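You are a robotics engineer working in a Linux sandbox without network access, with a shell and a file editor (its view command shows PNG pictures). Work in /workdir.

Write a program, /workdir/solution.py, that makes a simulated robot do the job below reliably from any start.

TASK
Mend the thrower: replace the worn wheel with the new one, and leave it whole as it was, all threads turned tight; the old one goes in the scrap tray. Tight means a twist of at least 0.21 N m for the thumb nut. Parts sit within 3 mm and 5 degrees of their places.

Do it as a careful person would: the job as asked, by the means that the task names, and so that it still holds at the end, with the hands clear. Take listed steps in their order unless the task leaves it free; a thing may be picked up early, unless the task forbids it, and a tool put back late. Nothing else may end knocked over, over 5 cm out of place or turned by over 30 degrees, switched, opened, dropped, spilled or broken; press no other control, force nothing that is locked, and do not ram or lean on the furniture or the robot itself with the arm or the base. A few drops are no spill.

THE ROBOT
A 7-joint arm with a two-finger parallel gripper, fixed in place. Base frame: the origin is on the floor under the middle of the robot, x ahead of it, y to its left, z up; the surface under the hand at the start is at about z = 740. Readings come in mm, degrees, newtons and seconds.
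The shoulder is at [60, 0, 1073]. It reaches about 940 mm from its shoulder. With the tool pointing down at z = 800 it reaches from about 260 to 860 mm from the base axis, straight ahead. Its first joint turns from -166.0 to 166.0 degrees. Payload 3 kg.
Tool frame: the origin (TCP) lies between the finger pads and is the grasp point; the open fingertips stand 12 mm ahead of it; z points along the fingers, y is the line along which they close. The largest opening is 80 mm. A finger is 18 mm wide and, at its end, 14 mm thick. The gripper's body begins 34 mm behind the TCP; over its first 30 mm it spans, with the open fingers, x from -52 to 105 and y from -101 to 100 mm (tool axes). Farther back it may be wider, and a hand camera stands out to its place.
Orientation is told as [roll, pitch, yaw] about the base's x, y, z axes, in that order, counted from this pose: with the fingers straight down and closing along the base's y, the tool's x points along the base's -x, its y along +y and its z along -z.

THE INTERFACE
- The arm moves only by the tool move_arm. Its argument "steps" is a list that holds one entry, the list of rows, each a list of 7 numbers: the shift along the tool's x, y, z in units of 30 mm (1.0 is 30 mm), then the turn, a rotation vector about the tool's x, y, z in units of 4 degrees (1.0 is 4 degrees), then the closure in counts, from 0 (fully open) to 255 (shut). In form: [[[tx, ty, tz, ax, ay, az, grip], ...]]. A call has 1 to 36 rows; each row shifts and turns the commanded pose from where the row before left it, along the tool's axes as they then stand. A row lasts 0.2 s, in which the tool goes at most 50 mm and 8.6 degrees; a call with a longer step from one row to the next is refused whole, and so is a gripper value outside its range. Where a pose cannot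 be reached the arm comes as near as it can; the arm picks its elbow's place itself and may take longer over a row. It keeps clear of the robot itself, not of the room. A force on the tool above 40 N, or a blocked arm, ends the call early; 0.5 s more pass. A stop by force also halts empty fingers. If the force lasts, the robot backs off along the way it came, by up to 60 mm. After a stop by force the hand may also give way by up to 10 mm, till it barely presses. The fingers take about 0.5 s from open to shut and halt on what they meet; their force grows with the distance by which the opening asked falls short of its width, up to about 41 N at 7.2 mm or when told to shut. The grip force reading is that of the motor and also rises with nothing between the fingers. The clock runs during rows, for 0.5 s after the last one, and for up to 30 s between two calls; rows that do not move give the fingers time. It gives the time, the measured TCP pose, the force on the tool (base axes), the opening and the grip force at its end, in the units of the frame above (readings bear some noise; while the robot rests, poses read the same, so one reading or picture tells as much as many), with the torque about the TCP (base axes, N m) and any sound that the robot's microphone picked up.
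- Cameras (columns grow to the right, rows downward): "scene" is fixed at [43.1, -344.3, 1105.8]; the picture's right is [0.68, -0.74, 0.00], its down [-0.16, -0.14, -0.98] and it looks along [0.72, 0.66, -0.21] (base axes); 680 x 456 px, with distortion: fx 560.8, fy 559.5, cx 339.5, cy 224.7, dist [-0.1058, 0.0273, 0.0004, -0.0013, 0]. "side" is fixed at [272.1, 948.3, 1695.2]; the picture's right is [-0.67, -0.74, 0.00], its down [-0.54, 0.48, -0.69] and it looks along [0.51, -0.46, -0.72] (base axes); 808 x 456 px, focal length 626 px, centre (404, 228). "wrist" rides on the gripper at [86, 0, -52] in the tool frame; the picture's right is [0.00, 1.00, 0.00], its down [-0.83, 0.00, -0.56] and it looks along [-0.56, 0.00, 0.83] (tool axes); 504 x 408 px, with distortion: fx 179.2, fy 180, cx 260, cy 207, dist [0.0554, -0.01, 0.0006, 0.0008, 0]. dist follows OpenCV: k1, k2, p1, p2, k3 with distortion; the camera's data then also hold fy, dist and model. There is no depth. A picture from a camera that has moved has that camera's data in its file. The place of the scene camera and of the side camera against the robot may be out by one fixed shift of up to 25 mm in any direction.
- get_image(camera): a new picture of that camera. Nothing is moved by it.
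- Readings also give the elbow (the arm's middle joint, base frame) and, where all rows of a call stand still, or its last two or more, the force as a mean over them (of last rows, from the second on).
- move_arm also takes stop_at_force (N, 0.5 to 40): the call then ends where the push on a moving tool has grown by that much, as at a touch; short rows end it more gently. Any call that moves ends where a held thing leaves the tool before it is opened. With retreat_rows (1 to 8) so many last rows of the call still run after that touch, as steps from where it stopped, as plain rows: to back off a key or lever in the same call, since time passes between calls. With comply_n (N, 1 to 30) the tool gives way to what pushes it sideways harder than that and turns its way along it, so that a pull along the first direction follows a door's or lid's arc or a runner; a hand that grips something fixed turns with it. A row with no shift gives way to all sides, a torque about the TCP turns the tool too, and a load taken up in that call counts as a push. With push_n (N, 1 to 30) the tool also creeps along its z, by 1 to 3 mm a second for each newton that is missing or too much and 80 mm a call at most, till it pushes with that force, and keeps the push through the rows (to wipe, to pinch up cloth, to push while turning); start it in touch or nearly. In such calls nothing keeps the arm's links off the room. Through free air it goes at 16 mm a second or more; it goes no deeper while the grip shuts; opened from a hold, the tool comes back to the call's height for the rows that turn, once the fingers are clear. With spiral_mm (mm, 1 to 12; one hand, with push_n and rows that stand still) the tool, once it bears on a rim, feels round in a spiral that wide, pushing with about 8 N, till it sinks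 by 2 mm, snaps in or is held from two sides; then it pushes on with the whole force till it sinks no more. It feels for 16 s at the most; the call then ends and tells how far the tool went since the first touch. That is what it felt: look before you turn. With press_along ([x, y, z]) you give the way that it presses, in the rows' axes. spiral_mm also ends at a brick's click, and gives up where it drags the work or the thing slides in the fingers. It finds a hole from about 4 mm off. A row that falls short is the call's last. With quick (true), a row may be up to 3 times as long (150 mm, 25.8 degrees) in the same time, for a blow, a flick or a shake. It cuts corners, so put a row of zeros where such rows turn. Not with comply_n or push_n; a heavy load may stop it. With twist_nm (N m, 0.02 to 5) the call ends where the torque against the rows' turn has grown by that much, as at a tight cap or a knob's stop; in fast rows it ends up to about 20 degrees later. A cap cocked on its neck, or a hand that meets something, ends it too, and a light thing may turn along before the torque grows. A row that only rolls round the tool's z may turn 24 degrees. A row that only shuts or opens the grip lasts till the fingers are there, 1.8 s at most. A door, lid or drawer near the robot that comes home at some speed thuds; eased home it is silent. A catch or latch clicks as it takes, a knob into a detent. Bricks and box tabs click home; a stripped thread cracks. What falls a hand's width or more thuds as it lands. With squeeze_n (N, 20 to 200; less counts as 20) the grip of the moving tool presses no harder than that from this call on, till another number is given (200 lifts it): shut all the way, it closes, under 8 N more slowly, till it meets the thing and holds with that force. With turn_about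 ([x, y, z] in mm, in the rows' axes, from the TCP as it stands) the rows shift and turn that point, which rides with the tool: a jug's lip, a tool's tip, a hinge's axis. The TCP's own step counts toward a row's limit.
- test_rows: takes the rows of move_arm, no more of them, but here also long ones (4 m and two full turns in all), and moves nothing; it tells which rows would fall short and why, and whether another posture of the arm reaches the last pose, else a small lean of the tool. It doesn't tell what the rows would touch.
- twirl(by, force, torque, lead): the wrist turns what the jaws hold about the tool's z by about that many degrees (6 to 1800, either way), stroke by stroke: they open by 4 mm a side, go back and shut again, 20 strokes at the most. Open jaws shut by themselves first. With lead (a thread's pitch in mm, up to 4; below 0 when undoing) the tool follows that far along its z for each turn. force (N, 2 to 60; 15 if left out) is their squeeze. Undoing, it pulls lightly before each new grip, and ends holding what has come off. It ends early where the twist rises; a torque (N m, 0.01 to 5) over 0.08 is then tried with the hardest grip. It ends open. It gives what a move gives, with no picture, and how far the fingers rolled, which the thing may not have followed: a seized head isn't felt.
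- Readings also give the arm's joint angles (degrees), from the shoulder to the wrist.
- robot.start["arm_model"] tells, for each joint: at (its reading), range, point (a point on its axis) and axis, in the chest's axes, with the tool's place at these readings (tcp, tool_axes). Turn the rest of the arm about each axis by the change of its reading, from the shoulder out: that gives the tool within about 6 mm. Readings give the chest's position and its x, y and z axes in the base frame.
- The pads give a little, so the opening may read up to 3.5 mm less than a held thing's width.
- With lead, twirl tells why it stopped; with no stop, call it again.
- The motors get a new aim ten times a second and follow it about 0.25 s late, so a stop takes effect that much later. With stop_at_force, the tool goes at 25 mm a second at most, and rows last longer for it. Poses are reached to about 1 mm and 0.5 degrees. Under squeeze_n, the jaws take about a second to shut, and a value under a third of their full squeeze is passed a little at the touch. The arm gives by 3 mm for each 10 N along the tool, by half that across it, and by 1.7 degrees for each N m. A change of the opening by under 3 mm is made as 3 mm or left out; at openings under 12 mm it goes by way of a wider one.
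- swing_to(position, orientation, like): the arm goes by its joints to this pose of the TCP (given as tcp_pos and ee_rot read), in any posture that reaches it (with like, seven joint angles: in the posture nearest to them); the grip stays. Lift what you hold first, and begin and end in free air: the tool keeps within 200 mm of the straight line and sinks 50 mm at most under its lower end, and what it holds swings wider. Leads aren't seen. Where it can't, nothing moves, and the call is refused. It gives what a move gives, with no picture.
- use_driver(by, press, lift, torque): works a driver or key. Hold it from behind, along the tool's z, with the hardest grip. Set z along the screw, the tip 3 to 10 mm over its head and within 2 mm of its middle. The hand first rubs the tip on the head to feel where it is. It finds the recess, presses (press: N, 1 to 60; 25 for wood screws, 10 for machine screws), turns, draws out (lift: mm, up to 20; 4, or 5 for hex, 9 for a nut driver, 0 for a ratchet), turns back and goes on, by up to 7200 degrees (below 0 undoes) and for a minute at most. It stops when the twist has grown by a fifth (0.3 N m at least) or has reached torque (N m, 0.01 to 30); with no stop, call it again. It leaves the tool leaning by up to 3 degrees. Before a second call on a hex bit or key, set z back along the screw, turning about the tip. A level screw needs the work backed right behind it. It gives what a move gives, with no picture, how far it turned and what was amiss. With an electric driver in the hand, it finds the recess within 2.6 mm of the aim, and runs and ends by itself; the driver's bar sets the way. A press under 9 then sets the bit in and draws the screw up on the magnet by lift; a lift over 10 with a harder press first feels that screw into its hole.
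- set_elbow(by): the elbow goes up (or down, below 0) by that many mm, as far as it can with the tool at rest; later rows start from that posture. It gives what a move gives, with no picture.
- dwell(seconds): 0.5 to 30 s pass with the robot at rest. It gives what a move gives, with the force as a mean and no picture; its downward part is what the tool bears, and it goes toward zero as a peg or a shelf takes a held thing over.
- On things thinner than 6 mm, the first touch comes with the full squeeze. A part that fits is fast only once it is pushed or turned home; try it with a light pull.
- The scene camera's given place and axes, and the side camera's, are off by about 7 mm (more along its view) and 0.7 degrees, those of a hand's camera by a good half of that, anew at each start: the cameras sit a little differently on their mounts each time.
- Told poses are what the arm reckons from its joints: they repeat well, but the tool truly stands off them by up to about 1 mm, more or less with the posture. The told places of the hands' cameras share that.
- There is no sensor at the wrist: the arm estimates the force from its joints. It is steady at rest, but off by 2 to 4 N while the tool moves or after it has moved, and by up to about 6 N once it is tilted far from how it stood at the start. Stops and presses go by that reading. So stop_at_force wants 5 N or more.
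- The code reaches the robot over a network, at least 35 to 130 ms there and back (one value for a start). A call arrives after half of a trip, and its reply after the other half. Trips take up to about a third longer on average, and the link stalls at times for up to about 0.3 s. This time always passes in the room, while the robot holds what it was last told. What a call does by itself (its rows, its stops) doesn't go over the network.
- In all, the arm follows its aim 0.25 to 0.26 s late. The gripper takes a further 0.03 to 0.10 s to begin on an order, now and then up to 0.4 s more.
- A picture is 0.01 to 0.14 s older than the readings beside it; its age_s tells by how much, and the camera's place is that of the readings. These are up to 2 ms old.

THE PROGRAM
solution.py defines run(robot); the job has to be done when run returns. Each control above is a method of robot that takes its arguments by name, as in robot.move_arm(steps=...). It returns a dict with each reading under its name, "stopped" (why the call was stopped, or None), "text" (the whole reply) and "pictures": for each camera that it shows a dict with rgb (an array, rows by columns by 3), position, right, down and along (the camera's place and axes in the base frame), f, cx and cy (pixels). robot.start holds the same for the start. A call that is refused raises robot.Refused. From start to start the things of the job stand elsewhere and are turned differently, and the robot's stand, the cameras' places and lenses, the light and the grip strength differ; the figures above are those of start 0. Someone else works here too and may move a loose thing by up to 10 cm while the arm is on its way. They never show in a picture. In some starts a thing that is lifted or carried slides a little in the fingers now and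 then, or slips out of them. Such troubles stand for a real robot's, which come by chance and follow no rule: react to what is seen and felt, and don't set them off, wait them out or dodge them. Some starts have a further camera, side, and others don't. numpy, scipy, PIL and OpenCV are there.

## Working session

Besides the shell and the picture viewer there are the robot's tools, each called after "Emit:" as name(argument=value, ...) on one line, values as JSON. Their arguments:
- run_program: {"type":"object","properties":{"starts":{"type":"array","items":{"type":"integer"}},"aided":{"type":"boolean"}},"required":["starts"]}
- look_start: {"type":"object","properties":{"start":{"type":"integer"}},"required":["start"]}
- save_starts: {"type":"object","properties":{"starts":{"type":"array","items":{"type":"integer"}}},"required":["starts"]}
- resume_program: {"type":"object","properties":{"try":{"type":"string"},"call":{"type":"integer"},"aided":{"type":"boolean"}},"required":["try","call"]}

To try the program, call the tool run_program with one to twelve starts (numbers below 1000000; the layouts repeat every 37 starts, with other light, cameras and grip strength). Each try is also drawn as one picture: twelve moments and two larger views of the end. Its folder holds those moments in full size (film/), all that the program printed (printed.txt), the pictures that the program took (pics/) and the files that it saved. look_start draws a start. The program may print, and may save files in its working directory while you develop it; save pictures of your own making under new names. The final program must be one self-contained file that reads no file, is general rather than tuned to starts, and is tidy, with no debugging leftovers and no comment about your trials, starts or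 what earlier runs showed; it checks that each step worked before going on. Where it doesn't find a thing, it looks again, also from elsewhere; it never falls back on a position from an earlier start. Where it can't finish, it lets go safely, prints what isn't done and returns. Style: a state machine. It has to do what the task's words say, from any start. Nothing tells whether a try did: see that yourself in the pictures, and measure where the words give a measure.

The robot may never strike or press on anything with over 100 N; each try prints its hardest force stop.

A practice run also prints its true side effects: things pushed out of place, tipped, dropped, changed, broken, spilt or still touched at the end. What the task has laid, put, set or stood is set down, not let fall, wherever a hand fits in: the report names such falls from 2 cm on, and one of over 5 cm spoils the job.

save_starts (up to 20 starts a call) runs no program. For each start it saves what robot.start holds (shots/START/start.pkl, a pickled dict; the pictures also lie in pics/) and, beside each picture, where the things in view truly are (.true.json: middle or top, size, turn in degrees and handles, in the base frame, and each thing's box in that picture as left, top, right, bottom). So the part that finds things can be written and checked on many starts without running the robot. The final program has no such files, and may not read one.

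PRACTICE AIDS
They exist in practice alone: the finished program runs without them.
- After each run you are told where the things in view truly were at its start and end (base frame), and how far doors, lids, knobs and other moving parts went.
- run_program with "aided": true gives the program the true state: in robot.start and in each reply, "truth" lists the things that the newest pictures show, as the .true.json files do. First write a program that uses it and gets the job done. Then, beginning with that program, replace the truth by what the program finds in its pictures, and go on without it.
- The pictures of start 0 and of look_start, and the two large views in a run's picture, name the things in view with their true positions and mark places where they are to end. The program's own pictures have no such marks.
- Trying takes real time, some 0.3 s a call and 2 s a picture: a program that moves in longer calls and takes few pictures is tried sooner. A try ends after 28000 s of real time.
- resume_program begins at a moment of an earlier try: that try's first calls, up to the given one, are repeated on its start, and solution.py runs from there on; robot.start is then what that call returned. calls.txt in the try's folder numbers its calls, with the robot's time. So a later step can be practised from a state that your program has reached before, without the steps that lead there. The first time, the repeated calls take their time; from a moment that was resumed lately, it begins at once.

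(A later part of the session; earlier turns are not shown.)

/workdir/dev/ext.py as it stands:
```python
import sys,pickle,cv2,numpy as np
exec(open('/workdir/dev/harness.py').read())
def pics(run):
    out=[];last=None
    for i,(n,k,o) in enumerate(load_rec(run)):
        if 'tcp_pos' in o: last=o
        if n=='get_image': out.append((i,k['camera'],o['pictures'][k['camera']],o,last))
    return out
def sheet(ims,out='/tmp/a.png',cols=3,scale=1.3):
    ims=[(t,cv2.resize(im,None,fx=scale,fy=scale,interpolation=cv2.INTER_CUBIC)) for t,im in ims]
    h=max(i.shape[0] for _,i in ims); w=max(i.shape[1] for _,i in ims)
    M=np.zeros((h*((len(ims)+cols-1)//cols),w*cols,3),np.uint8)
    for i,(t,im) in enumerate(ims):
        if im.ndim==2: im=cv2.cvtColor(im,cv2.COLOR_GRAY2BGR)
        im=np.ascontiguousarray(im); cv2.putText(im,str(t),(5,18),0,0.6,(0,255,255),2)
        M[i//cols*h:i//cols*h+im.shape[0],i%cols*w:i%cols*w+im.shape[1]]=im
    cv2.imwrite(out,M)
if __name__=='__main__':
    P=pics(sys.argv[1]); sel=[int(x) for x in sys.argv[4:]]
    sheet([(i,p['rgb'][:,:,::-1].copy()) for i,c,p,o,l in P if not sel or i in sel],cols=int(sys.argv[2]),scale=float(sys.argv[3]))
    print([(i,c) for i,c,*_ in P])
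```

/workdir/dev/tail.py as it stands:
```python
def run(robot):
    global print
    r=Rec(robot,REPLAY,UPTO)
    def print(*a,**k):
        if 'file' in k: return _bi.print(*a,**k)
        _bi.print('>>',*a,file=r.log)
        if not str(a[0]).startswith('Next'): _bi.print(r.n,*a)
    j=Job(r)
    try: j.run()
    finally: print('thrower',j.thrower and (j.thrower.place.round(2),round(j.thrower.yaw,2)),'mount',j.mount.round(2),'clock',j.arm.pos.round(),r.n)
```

```bash
cd /workdir; ls; ls dev; wc -l dev/p*.py; cat build.sh dev/build.sh 2>/dev/null; cat dev/p1_arm.py
```

```text
dev
pics
runs
shots
solution.py
start0
base.py
build.sh
core_solution.py
dv.py
e1.py
e10.py
e2.py
e3.py
e4.py
e5.py
e6.py
e7.py
e8.py
e9.py
elb.py
ext.py
fk.py
harness.py
lg.sh
mont.py
ortho.py
p1_arm.py
p1_old.py
p2_parts.py
p3_vision.py
p4_table.py
p5_job.py
pick.py
slides.py
t1.py
t2.py
t3.py
t4.py
t5.py
t6.py
t7.py
tail.py
v1
x1.py
zoom.py
  282 dev/p1_arm.py
  134 dev/p1_old.py
   57 dev/p2_parts.py
  255 dev/p3_vision.py
   89 dev/p4_table.py
  670 dev/p5_job.py
    8 dev/pick.py
 1495 total
#!/bin/bash
# usage: build.sh [final | TRY CALL]
cd /workdir/dev
cat p1_arm.py p2_parts.py p3_vision.py p4_table.py p5_job.py > core_solution.py
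if [ "$1" = final ]; then cp core_solution.py ../solution.py
else (cat core_solution.py harness.py; if [ -n "$1" ]; then echo "REPLAY,UPTO='$1',$2"; else echo "REPLAY,UPTO=None,0"; fi; cat tail.py) > ../solution.py; fi
python -m py_compile ../solution.py && rm -rf ../__pycache__
"""Mend the ball thrower: swap the worn wheel for the new one and close it up again.

Lengths are in mm, angles in degrees, forces in N. A "yaw" of the hand is its turn about the
vertical; a "lean" tips it about the closing line of the fingers so that its camera rises;
a "bank" tips that line itself.
"""
from dataclasses import dataclass
from enum import Enum

import cv2
import numpy as np
from scipy import ndimage
from scipy.optimize import least_squares, minimize
from scipy.spatial.transform import Rotation


class Trouble(Exception):
    """A step did not work; the state machine decides what follows."""


# ---------------------------------------------------------------------------- geometry
UP = np.array([0.0, 0.0, 1.0])
TOOL_DOWN = np.diag([-1.0, 1.0, -1.0])


def turn_z(angle):
    return Rotation.from_euler("z", angle, degrees=True).as_matrix()


def turn_by(vector):
    return Rotation.from_rotvec(vector, degrees=True).as_matrix()


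def attitude(yaw, lean=0.0, bank=0.0):
    """The tool's axes, as columns."""
    return Rotation.from_euler("xyz", [bank, lean, yaw], degrees=True).as_matrix() @ TOOL_DOWN


def unit(vector):
    return vector / np.linalg.norm(vector)


def heading(vector):
    return float(np.degrees(np.arctan2(vector[1], vector[0])))


def wrap(angle, period=360.0):
    return (angle + period / 2) % period - period / 2


def at_height(point, z):
    return np.array([point[0], point[1], z], float)


def apart(a, b):
    """Distance between two points as seen from above."""
    return float(np.hypot(a[0] - b[0], a[1] - b[1]))


def ring(radius, z=0.0, count=32):
    angles = np.linspace(0, 2 * np.pi, count, endpoint=False)
    return np.stack([radius * np.cos(angles), radius * np.sin(angles), np.full(count, z)], 1)


@dataclass
class Pose:
    place: np.ndarray
    axes: np.ndarray

    def at(self, local):
        return self.place + np.asarray(local, float) @ self.axes.T

    def local(self, points):
        return (np.asarray(points, float) - self.place) @ self.axes

    def angle_to(self, other):
        return float(np.degrees(Rotation.from_matrix(self.axes.T @ other.axes).magnitude()))

    @property
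    def yaw(self):
        return heading(self.axes[:, 0])

    @property
    def tilt(self):
        return float(np.degrees(np.arccos(np.clip(self.axes[2, 2], -1, 1))))


# ---------------------------------------------------------------------------- the arm
TABLE_ABOUT = 740.0
FINGER_TIP = 12.0            # the fingertips stand this far ahead of the TCP
CAMERA_OUT = 86.0            # and the camera this far to its side
WIDE_OPEN = 80.0
FULL_SQUEEZE = 200
TOUCH, BUMP = 7.0, 12.0      # growth of force that counts as a touch, and as something in the way
HAND_BOXES = [(-52, 36, 102, -34), (36, 106, 50, -34)]   # body and camera: x from, x to, half width, front
LEAN_RANGE = (-25, 50)       # with more lean, one of them meets the table before the fingers do
UPPER_ARM, FOREARM, FOREARM_KINK = 326.6, 392.8, 12.1
WRIST_BACK, WRIST_SIDE = 207.0, 88.0     # from the TCP to the centre of the wrist
WRIST_RADIUS, WRIST_PLATE = 62.0, 100.0  # the wrist's bulk, and how far it goes on to one side
WRIST_REACH = (215.0, 708.0)             # the wrist is kept at such distances from the shoulder
ROLL_RANGE = (-100.0, 200.0)             # what the last joint allows


def finger_depth(lean):
    """How far below the TCP the fingers end."""
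    return FINGER_TIP * np.cos(np.radians(lean)) + 9 * abs(np.sin(np.radians(lean)))


class Arm:
    """Moves the tool through poses given in the base frame and keeps the last readings."""

    def __init__(self, robot):
        self.robot = robot
        start = robot.start
        self.shoulder = np.add(start["chest position"], start["arm_model"]["point"][1])
        self.gap = WIDE_OPEN
        self.sounds = ""
        self._read(start)
        self.aim, self.aim_axes = self.pos.copy(), self.axes.copy()

    def _read(self, reply):
        self.pos = np.array(reply["tcp_pos"], float)
        self.axes = attitude(*reply["ee_rot"][::-1])
        self.opening = reply["opening"]
        self.twist = reply["moment"][2]
        self.stopped, _, sequel = (reply["stopped"] or "").partition(";")
        self.keeps_line = "row's line" in sequel
        self.sounds += str(reply.get("heard", ""))

    # ------------------------------------------------------------------------ its shape
    def bearing(self, point):
        return heading(point - self.shoulder)

    def angles(self, point, axes):
        """Yaw, lean and bank, the yaw counted so that it lies in the last joint's range."""
        bank, lean, yaw = Rotation.from_matrix(axes @ TOOL_DOWN).as_euler("xyz", degrees=True)
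        middle = self.bearing(point) + np.mean(ROLL_RANGE)
        return np.array([middle + wrap(yaw - middle), lean, bank])

    @property
    def yaw(self):
        return self.angles(self.aim, self.aim_axes)[0]

    def wrist(self, point, axes):
        """With the elbow up: the centre of the wrist, the axis about which it bends, and its bend."""
        along = axes[:, 2]
        flange = point - WRIST_BACK * along
        left = side = unit(np.cross(UP, flange - self.shoulder))
        for _ in range(3):
            centre = flange - WRIST_SIDE * unit(np.cross(along, side))
            length = np.linalg.norm(centre - self.shoulder)
            dip = np.arccos(min((length ** 2 + FOREARM ** 2 - UPPER_ARM ** 2) / (2 * length * FOREARM), 1))
            forearm = turn_by(left * (np.degrees(dip) + FOREARM_KINK)) @ (centre - self.shoulder) / length
            side = np.cross(forearm, along) + 0.1 * left
            side = unit(side - along * (side @ along)) * np.sign(side @ left)
        return centre, side, np.degrees(np.arctan2(np.cross(forearm, along) @ side, forearm @ along))

    def stretch(self, point, axes):
        return np.linalg.norm(self.wrist(point, axes)[0] - self.shoulder)

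    def reaches(self, point, axes):
        centre, side, bend = self.wrist(point, axes)
        roll = np.degrees(np.arctan2(side @ axes[:, 0], side @ axes[:, 1]))
        return bool(WRIST_REACH[0] <= np.linalg.norm(centre - self.shoulder) <= WRIST_REACH[1]
                    and abs(wrap(roll - np.mean(ROLL_RANGE))) <= np.ptp(ROLL_RANGE) / 2
                    and (bend > 8 or axes[2, 2] < -0.99)
                    and centre[2] + min(WRIST_PLATE * side[2], 0) > TABLE_ABOUT + WRIST_RADIUS + 10)

    def within_reach(self, point, axes):
        """The point, drawn towards the robot as far as the arm's length demands."""
        inward = -turn_z(self.bearing(point))[:, 0]
        for _ in range(100):
            if self.stretch(point, axes) <= WRIST_REACH[1] + 4:
                break
            point = point + 4 * inward
        return point

    def clearance(self, obstacles, point, axes, gap, inner=0.0):
        """How far hand and wrist stay from obstacles at a pose; below zero where they meet them.
        The fingers need the room from a gap down to an inner one."""
        x, y, z = Pose(point, axes).local(obstacles).T
        y = np.abs(y)
        beyond = [np.max([low - x, x - high, y - half, z - front], 0) for low, high, half, front in HAND_BOXES]
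        outer = gap / 2 + 15 + 0.45 * np.maximum(-z, 0)
        beyond.append(np.max([np.abs(x) - 10, inner / 2 - y, y - outer, z - FINGER_TIP], 0))
        centre, side, _ = self.wrist(point, axes)
        on_axis = centre + np.clip((obstacles - centre) @ side, 0, WRIST_PLATE)[:, None] * side
        return float(np.min(beyond + [np.linalg.norm(obstacles - on_axis, axis=1) - WRIST_RADIUS], initial=100.0))

    # ------------------------------------------------------------------------ its moves
    def follow(self, poses, **options):
        """Runs rows through each (position, axes, gap). Returns whether the last one was reached."""
        rows, ends = [], []
        pos, axes = self.aim, self.aim_axes
        for goal, goal_axes, gap in poses:
            turn = Rotation.from_matrix(axes.T @ goal_axes).as_rotvec(degrees=True)
            shift = goal - pos
            only_rolls = np.linalg.norm(shift) + np.linalg.norm(turn[:2]) < 1e-6
            count = int(max(np.linalg.norm(turn) / (23.9 if only_rolls else 8.5), np.linalg.norm(shift) / 49)) + 1
            for _ in range(count):
                row = np.r_[axes.T @ shift / count / 30, turn / count / 4, 255 * (1 - gap / WIDE_OPEN)]
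                rows.append([round(float(value), 7) for value in row])
                pos, axes = pos + shift / count, axes @ turn_by(turn / count)
                ends.append((pos, axes, gap))
        for first in range(0, len(rows), 36):
            origin = self.aim
            self._read(self.robot.move_arm(steps=[rows[first:first + 36]], **options))
            self.aim, self.aim_axes, self.gap = ends[first:first + 36][-1]
            if self.keeps_line:
                line = (self.aim - origin) / max(np.linalg.norm(self.aim - origin), 1e-6)
                self.aim = origin + line * ((self.pos - origin) @ line)
            elif self.stopped or "push_n" in options:
                self.aim, self.aim_axes = self.pos.copy(), self.axes.copy()
            if self.stopped:
                return False
        return True

    def run(self, poses, **options):
        """Like follow, for a way on which nothing should stop the hand."""
        if not self.follow(poses, **options):
            raise Trouble(f"the arm was {self.stopped}")

    def glide(self, poses):
        """Like run, through free air. The known aim is drawn towards the readings, so it cannot drift."""
        self.run(poses + poses[-1:])
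        lag = Rotation.from_matrix(self.aim_axes.T @ self.axes).as_rotvec(degrees=True)
        if np.linalg.norm(self.pos - self.aim) > 15 or np.linalg.norm(lag) > 5:
            raise Trouble("the arm fell short of its goal")
        self.aim = self.aim + 0.3 * (self.pos - self.aim)
        self.aim_axes = self.aim_axes @ turn_by(0.3 * lag)

    def line(self, start, goal, step, axes=None, gap=None):
        """Poses along a straight line, in an attitude that stays."""
        axes, gap = self.aim_axes if axes is None else axes, self.gap if gap is None else gap
        count = int(np.linalg.norm(goal - start) / step) + 1
        return [(start + (goal - start) * k / count, axes, gap) for k in range(1, count + 1)]

    def sweep(self, point, first, last, lean, gap):
        """Poses that turn the hand about the vertical through a point, from one yaw to another."""
        count = int(abs(last - first) / (8.4 if lean else 23.8)) + 1
        return [(point, attitude(yaw, lean), gap) for yaw in np.linspace(first, last, count + 1)[1:]]

    def travel(self, goal, axes, height, gap=None):
        """Up to a height, across, and straight down to the goal."""
        gap = self.gap if gap is None else gap
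        first, last = self.angles(self.aim, self.aim_axes), self.angles(goal, axes)
        start, end = at_height(self.aim, max(self.aim[2], height)), at_height(goal, max(goal[2], height))
        poses = self.line(self.aim, start, 30) if start[2] > self.aim[2] + 1 else []
        count = int(max(np.linalg.norm(end - start) / 35, np.linalg.norm(last - first) / 8.3)) + 1
        for share in np.linspace(0, 1, count + 1)[1:]:
            turned = attitude(*(first + (last - first) * share))
            poses.append((self.within_reach(start + (end - start) * share, turned), turned, gap))
        if end[2] > goal[2] + 1:
            poses += poses[-1:] + self.line(poses[-1][0], goal, 25, axes, gap)
        self.glide(poses)

    def shift(self, goal, step=20):
        self.glide(self.line(self.aim, goal, step))

    def rise(self, by, step=8):
        self.run(self.line(self.aim, self.aim + by * UP, step))

    def creep(self, goal, step=2.5, force=TOUCH):
        """Goes slowly along a straight line. Returns whether a touch stopped the hand."""
        if self.follow(self.line(self.aim, goal, step), stop_at_force=force):
            return False
        if "force" not in self.stopped:
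            raise Trouble(f"the arm was {self.stopped}")
        return True

    def lower(self, z, step=2.5, force=TOUCH):
        return self.creep(at_height(self.aim, z), step, force)

    def set_gap(self, gap):
        self.run([(self.aim, self.aim_axes, gap)], squeeze_n=FULL_SQUEEZE)

    def feel_for_hole(self):
        """Pushes straight down and circles. Returns whether what is held has found its pin."""
        axes = self.aim_axes
        self.follow([(self.aim, axes, self.gap)] * 3, push_n=8, spiral_mm=4,
                    press_along=[float(value) for value in -axes[2]])
        return "sank" in self.stopped
```

```bash
cd /workdir; cat dev/p2_parts.py; cat dev/harness.py dev/tail.py dev/dv.py
```

```text
# ---------------------------------------------------------------------------- the thrower
# Its own frame has the origin in the middle of the hood's top, x towards the back, y to the left.
TABLE_ABOUT = 740.0
HOOD_HALF = np.array([82.0, 102.1])
HOOD_TOP = 115.0             # above the table, when it is on the thrower
HOOD_HEIGHT = 72.0
HANDLE = np.array([-14.0, 0.0, 13.0])
HANDLE_WIDTH, KNOB_TOP = 15.0, 24.0
BALL_HOLE = (40.0, 0.0, 35.0, 35.0)                     # middle and half axes
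PAW = [(-62.85, 0.0, 8.2, 9.15), (-45.5, 5.55, 5.8, 4.2), (-45.5, -5.55, 5.8, 4.2),
       (-53.75, 13.5, 4.9, 3.9), (-53.75, -13.5, 4.9, 3.9)]
STUDS = [(56.0, -72.0), (56.0, 72.0)]
SHAFTS = [(-25.0, -57.0), (-25.0, 57.0)]
STUD_TOP, CAP_TOP = 8.0, -9.0
HUB_RADIUS = 18.0
TRAY_SIZE, TRAY_FLOOR, TRAY_RIM = (134.0, 114.0), 4.0, 30.0
PITCH, THREAD_LENGTH = 1.0, 6.0
TIGHT = 0.21                 # N m

# Colours as log ratios (red/green, green/blue), counted from those of the table's wood.
# Dark is the hue of white at low brightness.
WOOD, WHITE, BLUE, RED, ORANGE, BRASS, GREEN, LIME, DARK = range(9)
HUES = np.array([(0.0, 0.0), (-0.35, -0.28), (-0.85, -0.55), (0.6, -0.24),
                 (0.33, 0.45), (-0.03, 0.62), (-0.72, -0.05), (-0.5, 0.5)], np.float32)


@dataclass(frozen=True)
class Part:
    """A kind of round part. Heights count from its foot."""
    name: str
    colours: tuple
    drums: tuple             # radius, bottom and top of each cylinder of its shape
    width: float             # the opening that it reads when held
    grip: float              # height at which it is held
    seat: float              # height of its foot in the thrower's frame
    pin: float               # how far its pin or stud stands above that seat

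    @property
    def radius(self):
        return max(drum[0] for drum in self.drums)

    @property
    def height(self):
        return self.drums[-1][2]

    @property
    def open_gap(self):
        return min(self.width + 18, WIDE_OPEN)


NUT = Part("thumb nut", (DARK,), ((8.0, 0.0, 9.0), (14.5, 9.0, 24.0)), 28.5, 17.0, 0.0, 10.0)
CAP = Part("shaft cap", (DARK,), ((9.5, 0.0, 14.0),), 18.1, 13.5, -23.0, 10.0)
SPACER = Part("spacer", (BRASS, ORANGE), ((12.0, 0.0, 8.5),), 23.0, 13.0, -32.0, 19.0)
NEW_WHEEL = Part("new wheel", (ORANGE,), ((28.0, 0.0, 28.0),), 55.6, 22.0, -60.0, 47.0)
WORN_WHEEL = Part("worn wheel", (DARK, WHITE), ((28.0, 0.0, 28.0),), 55.6, 22.0, -60.0, 47.0)


# ======================= dev harness =======================
import pickle as _pk, time as _time, os as _os, builtins as _bi, traceback as _tb
class Rec:
    def __init__(s,robot,replay=None,upto=0,out='.'):
        s._r=robot; s.Refused=robot.Refused; s.n=0; s.upto=upto
        s.old=load_rec(replay) if replay else None
        s.start=s.old[0][2] if replay else robot.start
        s.f=open(out+'/rec.pkl','wb'); _pk.dump(('start',{},s.start),s.f); s.log=open(out+'/log.txt','w'); s.last=s.start; s.seen={}
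    def __getattr__(s,name):
        def call(**k):
            s.n+=1
            if s.n<=s.upto:
                nm,kk,o=s.old[s.n]
                assert nm==name,(s.n,nm,name)
                if name=='move_arm' and (np.shape(kk['steps'])!=np.shape(k['steps']) or np.abs(np.array(kk['steps'])-k['steps']).max()>0.03): print('REPLAY DIFFERS',s.n)
            else: o=getattr(s._r,name)(**k)
            _pk.dump((name,k,o),s.f); s.f.flush(); s.last=o
            who='/'.join(f.name for f in _tb.extract_stack()[:-1] if f.name not in('run','follow','<module>','call') and 'solution' in f.filename)[-48:]
            if 'tcp_pos' in o:
                print(s.n,who,o['clock'],len(k.get('steps',[[]])[0]),'p',*o['tcp_pos'],'r',*o['ee_rot'],'F',*o['wrist_force'],'Mz',o['moment'][2],'op',o['opening'],o['grasp_force'],*[f'{a[:4]}={b}' for a,b in k.items() if a not in('steps','press_along')],(o['stopped'] or '').split(';')[0][:150].replace('the force on the tool changed by as much as was asked','TOUCH'),o.get('heard',''),file=s.log)
                if o['stopped'] and 'asked' not in o['stopped'] and 'sank' not in o['stopped'] and 'force on the tool changed' not in o['stopped']: _bi.print('  STOP',s.n,who,o['stopped'][:130])
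            else:
                ch=[]
                for t in o.get('truth',[]):
                    key=(t['name'],tuple(t.get('centre') or t.get('top')),t['yaw'],t.get('tilt'))
                    if key not in s.seen: s.seen[key]=1; ch.append('%s %s y%g t%s'%(key[0],list(key[1]),key[2],key[3]))
                print(s.n,who,'PIC','; '.join(ch),file=s.log)
            s.log.flush()
            return o
        return call
def load_rec(p):
    out=[]
    with open(p if p.endswith('pkl') else f'/workdir/runs/{p}/rec.pkl','rb') as f:
        while True:
            try: out.append(_pk.load(f))
            except EOFError: return out
def truth(o,name): return [t for t in o.get('truth',[]) if t['name']==name]
def run(robot):
    global print
    r=Rec(robot,REPLAY,UPTO)
    def print(*a,**k):
        if 'file' in k: return _bi.print(*a,**k)
        _bi.print('>>',*a,file=r.log)
        if not str(a[0]).startswith('Next'): _bi.print(r.n,*a)
    j=Job(r)
    try: j.run()
    finally: print('thrower',j.thrower and (j.thrower.place.round(2),round(j.thrower.yaw,2)),'mount',j.mount.round(2),'clock',j.arm.pos.round(),r.n)
import sys,time,glob,json
exec(open('/workdir/dev/core_solution.py').read())
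from ext import *
np.set_printoptions(suppress=True,linewidth=200,precision=2)
def tool(o): return Pose(np.array(o['tcp_pos']),Rotation.from_euler("xyz", o["ee_rot"], degrees=True).as_matrix() @ TOOL_DOWN)
PAL=np.array([(60,90,140),(220,220,220),(255,100,0),(0,0,255),(0,140,255),(0,255,255),(0,128,0),(100,255,150),(30,30,30)],np.uint8)
def mapim(T,hood,marks=(),spot=None):
    h=T.heights(hood); im=cv2.applyColorMap(np.clip(h*1.8,0,255).astype(np.uint8),cv2.COLORMAP_JET); im[~T.top]=60
    if spot is not None: im[outside_hood(spot,T.cells)==0]=(255,255,255)
    for m in marks: im[T.within(m,10)]=(255,0,255)
    return im[::-1,::-1].copy()
```

```bash
cd /workdir; cat dev/p3_vision.py
```

```text
# ---------------------------------------------------------------------------- seeing
MOUNT_DOUBT = np.array([8.0, 8.0, 8.0, 2.0, 2.0, 2.0])


class View:
    """A picture with its camera. The mount is the camera's error, a shift and a turn; for the
    hand's camera the tool's pose and its opening tell what the hand covers."""

    def __init__(self, picture, mount=(0.0,) * 6, tool=None, gap=WIDE_OPEN):
        self.rgb = picture["rgb"].astype(np.float32)
        self.lens = np.array([[picture["f"], 0, picture["cx"]],
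                              [0, picture.get("fy", picture["f"]), picture["cy"]], [0, 0, 1]])
        self.distortion = np.array(picture.get("dist", np.zeros(5)), float)
        axes = np.array([picture["right"], picture["down"], picture["along"]]).T
        self.told = Pose(np.array(picture["position"], float), Rotation.from_matrix(axes).as_matrix())
        self.remount(mount)
        self.tool = tool
        self.colours = self._classify()
        self.covered = self._hand(gap) if tool else np.zeros(self.colours.shape, bool)

    def remount(self, mount):
        self.camera = Pose(self.told.at(mount[:3]), self.told.axes @ turn_by(mount[3:]))

    def _classify(self):
        """The colour class of each pixel. The wood is the commonest of the warm hues."""
        logs = np.log(cv2.GaussianBlur(self.rgb, (0, 0), 0.7) + 10)
        hue = logs[..., :2] - logs[..., 1:]
        light = logs.mean(2)
        wood = (np.median(hue[-20:].reshape(-1, 2), 0) if self.tool else 0) - HUES[WHITE]
        wood_light = np.median(light)
        for spread in (0.2, 0.12, 0.08):
            near = np.linalg.norm(hue - wood, axis=2) < spread
            if near.sum() > 2000:
                wood, wood_light = np.median(hue[near], 0), np.median(light[near])
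        colours = np.linalg.norm((hue - wood)[:, :, None] - HUES, axis=3).argmin(2)
        colours[(colours == WHITE) & (light < wood_light + 0.1)] = DARK
        return colours

    def _hand(self, gap):
        covered = np.zeros(self.colours.shape, bool)
        covered[int(self.project(self.tool.at((20, 0, -34)))[1]):] = True
        for side in (1, -1):
            corners = [(x, side * (gap / 2 + y), z) for x in (-12, 12)
                       for y, z in ((-2, 14), (18, 14), (-4, -36), (38, -36))]
            covered |= filled_hull(self.project(self.tool.at(corners)), covered.shape)
        return covered

    def project(self, points):
        seen = self.camera.local(points)
        x, y = np.moveaxis(seen[..., :2] / np.maximum(seen[..., 2:], 1e-3), -1, 0)
        k1, k2, p1, p2 = self.distortion[:4]
        r2 = np.minimum(x * x + y * y, 4.5)
        gain = 1 + k1 * r2 + k2 * r2 * r2
        bent = np.stack([x * gain + 2 * p1 * x * y + p2 * (r2 + 2 * x * x),
                         y * gain + p1 * (r2 + 2 * y * y) + 2 * p2 * x * y], -1)
        return np.clip(bent * np.diag(self.lens)[:2] + self.lens[:2, 2], -3000, 3000)

    def on_level(self, pixel, z):
        """Where the ray through a pixel meets a level plane."""
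        flat = cv2.undistortPoints(np.array([[pixel]], float), self.lens, self.distortion).ravel()
        ray = self.camera.axes @ np.r_[flat, 1.0]
        return self.camera.place + ray * (z - self.camera.place[2]) / min(ray[2], -0.05)

    def sample(self, layer, points):
        """A layer's values where points show; NaN outside the picture."""
        return sample(layer, self.project(points))

    def mask(self, *colours):
        return np.isin(self.colours, colours) & ~self.covered

    def outline(self, drums, pose):
        """The pixels that a round thing would cover."""
        rims = np.vstack([ring(radius, z) for radius, *heights in drums for z in heights])
        return filled_hull(self.project(pose.at(rims)), self.colours.shape)

    def share(self, colours, points):
        """The part of these points that shows one of these colours."""
        return float(np.nan_to_num(self.sample(self.mask(*colours), points)).mean())


def sample(layer, pixels):
    return ndimage.map_coordinates(layer.astype(np.float32), [pixels[..., 1], pixels[..., 0]], order=1, cval=np.nan)


def level_grid(centre, half, step):
    """Points on a level square, indexed by x, then y."""
    line = np.arange(-half, half + step / 2, step)
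    x, y = np.meshgrid(line, line, indexing="ij")
    return centre + np.stack([x, y, 0 * x], -1)


def filled_hull(pixels, shape):
    """The mask of all pixels within the convex hull of some points of a picture."""
    corners = cv2.convexHull(np.float32(pixels))[:, 0].astype(float)
    low, high = np.clip([corners.min(0), corners.max(0) + 1], 0, shape[::-1]).astype(int)
    rows, columns = np.mgrid[low[1]:high[1], low[0]:high[0]]
    inside = np.ones(rows.shape, bool)
    for (x, y), (next_x, next_y) in zip(corners, np.roll(corners, -1, 0)):
        inside &= (next_x - x) * (rows - y) >= (next_y - y) * (columns - x)
    mask = np.zeros(shape, bool)
    mask[low[1]:high[1], low[0]:high[0]] = inside
    return mask


def blobs(mask, least):
    """The connected regions of a mask, each filled to its convex hull, largest first."""
    borders = cv2.findContours(mask.astype(np.uint8), cv2.RETR_LIST, cv2.CHAIN_APPROX_SIMPLE)[0]
    outer = sorted((border for border in borders if cv2.contourArea(border, True) <= -least), key=cv2.contourArea)
    return [filled_hull(border[:, 0], mask.shape) for border in outer[::-1][:20]]


def middle_of(mask):
    return np.array([columns.mean(), rows.mean()])


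def blue_spot(view, z):
    """Roughly where the largest blue thing is, or None."""
    found = blobs(ndimage.binary_opening(view.mask(BLUE), iterations=2), 500)
    return view.on_level(middle_of(found[0]), z) if found else None


def match_hood(view, near):
    """The hood's rough pose near a point at the height of its top, by its pattern; or None."""
    step, half = 3.0, 141.0
    grid = level_grid(near, 2.2 * half, step)
    blue = np.nan_to_num(view.sample(view.mask(BLUE), grid) * 2 - 1)
    best_score, best = 0.0, None
    for yaw in range(0, 360, 4):
        local = level_grid(np.zeros(3), half, step) @ turn_z(yaw)
        outside = (np.abs(local[..., :2]) - HOOD_HALF).max(2)
        pattern = np.select([outside < 0, outside < 12], [1.0, -1.0])
        pattern[(np.abs(local[..., :2] - HANDLE[:2]) < (12, 38)).all(2)] = 0.0
        for (x, y, rx, ry), weight in [(BALL_HOLE, -0.5)] + [(mark, -5.0) for mark in PAW]:
            pattern[np.hypot((local[..., 0] - x) / rx, (local[..., 1] - y) / ry) < 1] = weight
        scores = cv2.matchTemplate(blue, pattern.astype(np.float32), cv2.TM_CCORR) / np.abs(pattern).sum()
        if scores.max() > best_score:
            best_score, edge = scores.max(), len(pattern) // 2
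            row, column = np.unravel_index(scores.argmax(), scores.shape)
            best = Pose(grid[row + edge, column + edge], turn_z(yaw))
    return best if best_score > 0.45 else None


def hood_edges():
    """Points on the edges of the hood's blue top, the ways out of the blue, and which are walls."""
    points, outward, walls = [], [], []
    along = np.linspace(-1, 1, 34)[1:-1, None]
    for side in np.array([(1, 0, 0), (-1, 0, 0), (0, 1, 0), (0, -1, 0)], float):
        points.append((side + along * np.cross(UP, side)) * np.r_[HOOD_HALF, 0])
        outward.append(np.tile(side, (len(along), 1)))
        walls += [True] * len(along)
    for x, y, rx, ry in [BALL_HOLE] + PAW:
        circle = ring(1.0, count=int(rx) + 6)
        points.append(circle * (rx, ry, 0) + (x, y, 0))
        outward.append(-circle)
        walls += [rx > 20] * len(circle)
    return np.vstack(points), np.vstack(outward), np.array(walls)


def find_hood_edges(view, pose, reach):
    """For each edge point, where the blue ends within some pixels of it, and the way across."""
    points, outward, walls = hood_edges()
    points, outward = pose.at(points), outward @ pose.axes.T
    pixels = view.project(points)
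    tangent = view.project(points + 0.5 * np.cross(pose.axes[:, 2], outward)) - pixels
    across = tangent[:, ::-1] * (-1, 1) / (np.linalg.norm(tangent, axis=1, keepdims=True) + 1e-9)
    across *= np.sign(((view.project(points + 0.5 * outward) - pixels) * across).sum(1, keepdims=True))
    steps = np.arange(-reach - 1, reach + 1.01, 0.25)
    blueness = np.where(view.covered, np.nan, view.rgb[..., 2] - view.rgb[..., 0])
    profile = sample(blueness, pixels[:, None] + steps[:, None] * across[:, None])
    fall = -4 * ndimage.gaussian_filter1d(np.nan_to_num(profile), 2.5, axis=1, order=1, mode="nearest")
    peak = fall[:, 4:-4].argmax(1) + 4
    before, top, after = (fall[np.arange(len(peak)), peak + k] for k in (-1, 0, 1))
    offset = steps[peak] + np.clip((before - after) / (8 * np.minimum(before - 2 * top + after, -1e-6)), -1, 1)
    hides_wall = ((view.camera.place - points) * outward).sum(1) < 0
    good = ~np.isnan(profile).any(1) & (top > 12) & (top >= before) & (top >= after)
    good &= np.where(walls, hides_wall, reach < 5)
    return good, (pixels + offset[:, None] * across)[good], across[good]


def fit_hood(views, pose, doubt, mount=None):
    """The hood's exact pose from its edges, or None. Doubt is how far each of the pose's shifts
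    and turns may be off. With a mount given, the camera's error is fitted too and left in it."""
    points = hood_edges()[0]
    values = np.zeros(6) if mount is None else np.r_[np.zeros(6), mount / MOUNT_DOUBT]

    def apply(values):
        if mount is not None:
            mount[:] = values[6:] * MOUNT_DOUBT
            for view in views:
                view.remount(mount)
        change = values[:6] * doubt
        return Pose(pose.place + change[:3], turn_by(change[3:]) @ pose.axes)

    def misses(values, edges):
        placed = apply(values).at(points)
        return np.concatenate([((view.project(placed[good]) - found) * across).sum(1)
                               for view, (good, found, across) in zip(views, edges)])

    def costs(values, edges, scale):
        miss = misses(values, edges) / scale
        return np.r_[scale * np.sign(miss) * np.sqrt(np.log1p(miss ** 2)), values]

    for reach in (16, 8, 4, 2, 2):
        edges = [find_hood_edges(view, apply(values), reach) for view in views]
        values = least_squares(costs, values, args=(edges, max(0.4, reach / 6))).x
    return apply(values) if (np.abs(misses(values, edges)) < 0.8).sum() >= 60 * len(views) else None


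def find_standing(view, part, z):
    """The places of all things in view that look like this part standing on a level, with how
    well their outlines match."""
    found = []
    for blob in blobs(view.mask(*part.colours), 40):
        middle, rise = middle_of(blob), z + part.height / 2
        place = seen = at_height(view.on_level(middle, rise), z)
        for _ in range(3):
            outline = view.outline(part.drums, Pose(place, np.eye(3)))
            if not 0.5 < outline.sum() / blob.sum() < 2:
                break
            place = place + seen - at_height(view.on_level(middle_of(outline), rise), z)
        else:
            found.append((place, (outline & blob).sum() / (outline | blob).sum()))
    return found


def find_tray(view, z):
    """The pose of the red tray (x along its length) on a level, or None."""
    for blob in blobs(ndimage.binary_closing(view.mask(RED), iterations=2), 300):
        grid = level_grid(view.on_level(middle_of(blob), z + TRAY_RIM), 130, 2)
        inside = (view.sample(blob, grid) > 0.5) & (view.sample(blob, grid - 0.8 * TRAY_RIM * UP) > 0.5)
        if inside.any():
            middle, size, angle = cv2.minAreaRect(np.float32(grid[inside][:, :2]))
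            if np.abs(np.array(sorted(size, reverse=True)) - TRAY_SIZE).max() < 15:
                return Pose(at_height(middle, z), turn_z(angle + 90 * (size[1] > size[0])))
    return None


def find_hub(view, top):
    """The middle of a wheel's white hub near a place on its top, and the yaw of a corner of its
    hexagonal bore; or None."""
    grid = level_grid(top, 30, 0.25)
    offsets = (grid - top)[..., :2]
    white = np.nan_to_num(view.sample(view.rgb[..., 2], grid))
    bright = np.percentile(white[np.linalg.norm(offsets, axis=2) < HUB_RADIUS - 4], 70)
    for blob in blobs(white > 0.65 * bright, 4000):
        middle = offsets[blob].mean(0)
        if np.linalg.norm(middle) < 10 and abs(np.sqrt(blob.sum() / np.pi) / 4 - HUB_RADIUS) < 2:
            dark = np.clip(0.85 - white / bright, 0, 0.6) * (np.linalg.norm(offsets - middle, axis=2) < 6.5)
            spokes = (offsets - np.average(offsets, (0, 1), dark[..., None] * np.ones(2) + 1e-9)) @ (1, 1j)
            corner = np.angle((dark * (np.abs(spokes) > 2.5) * np.exp(6j * np.angle(spokes))).sum(), deg=True) / 6
            return top + np.r_[middle, 0], corner
    return None
```

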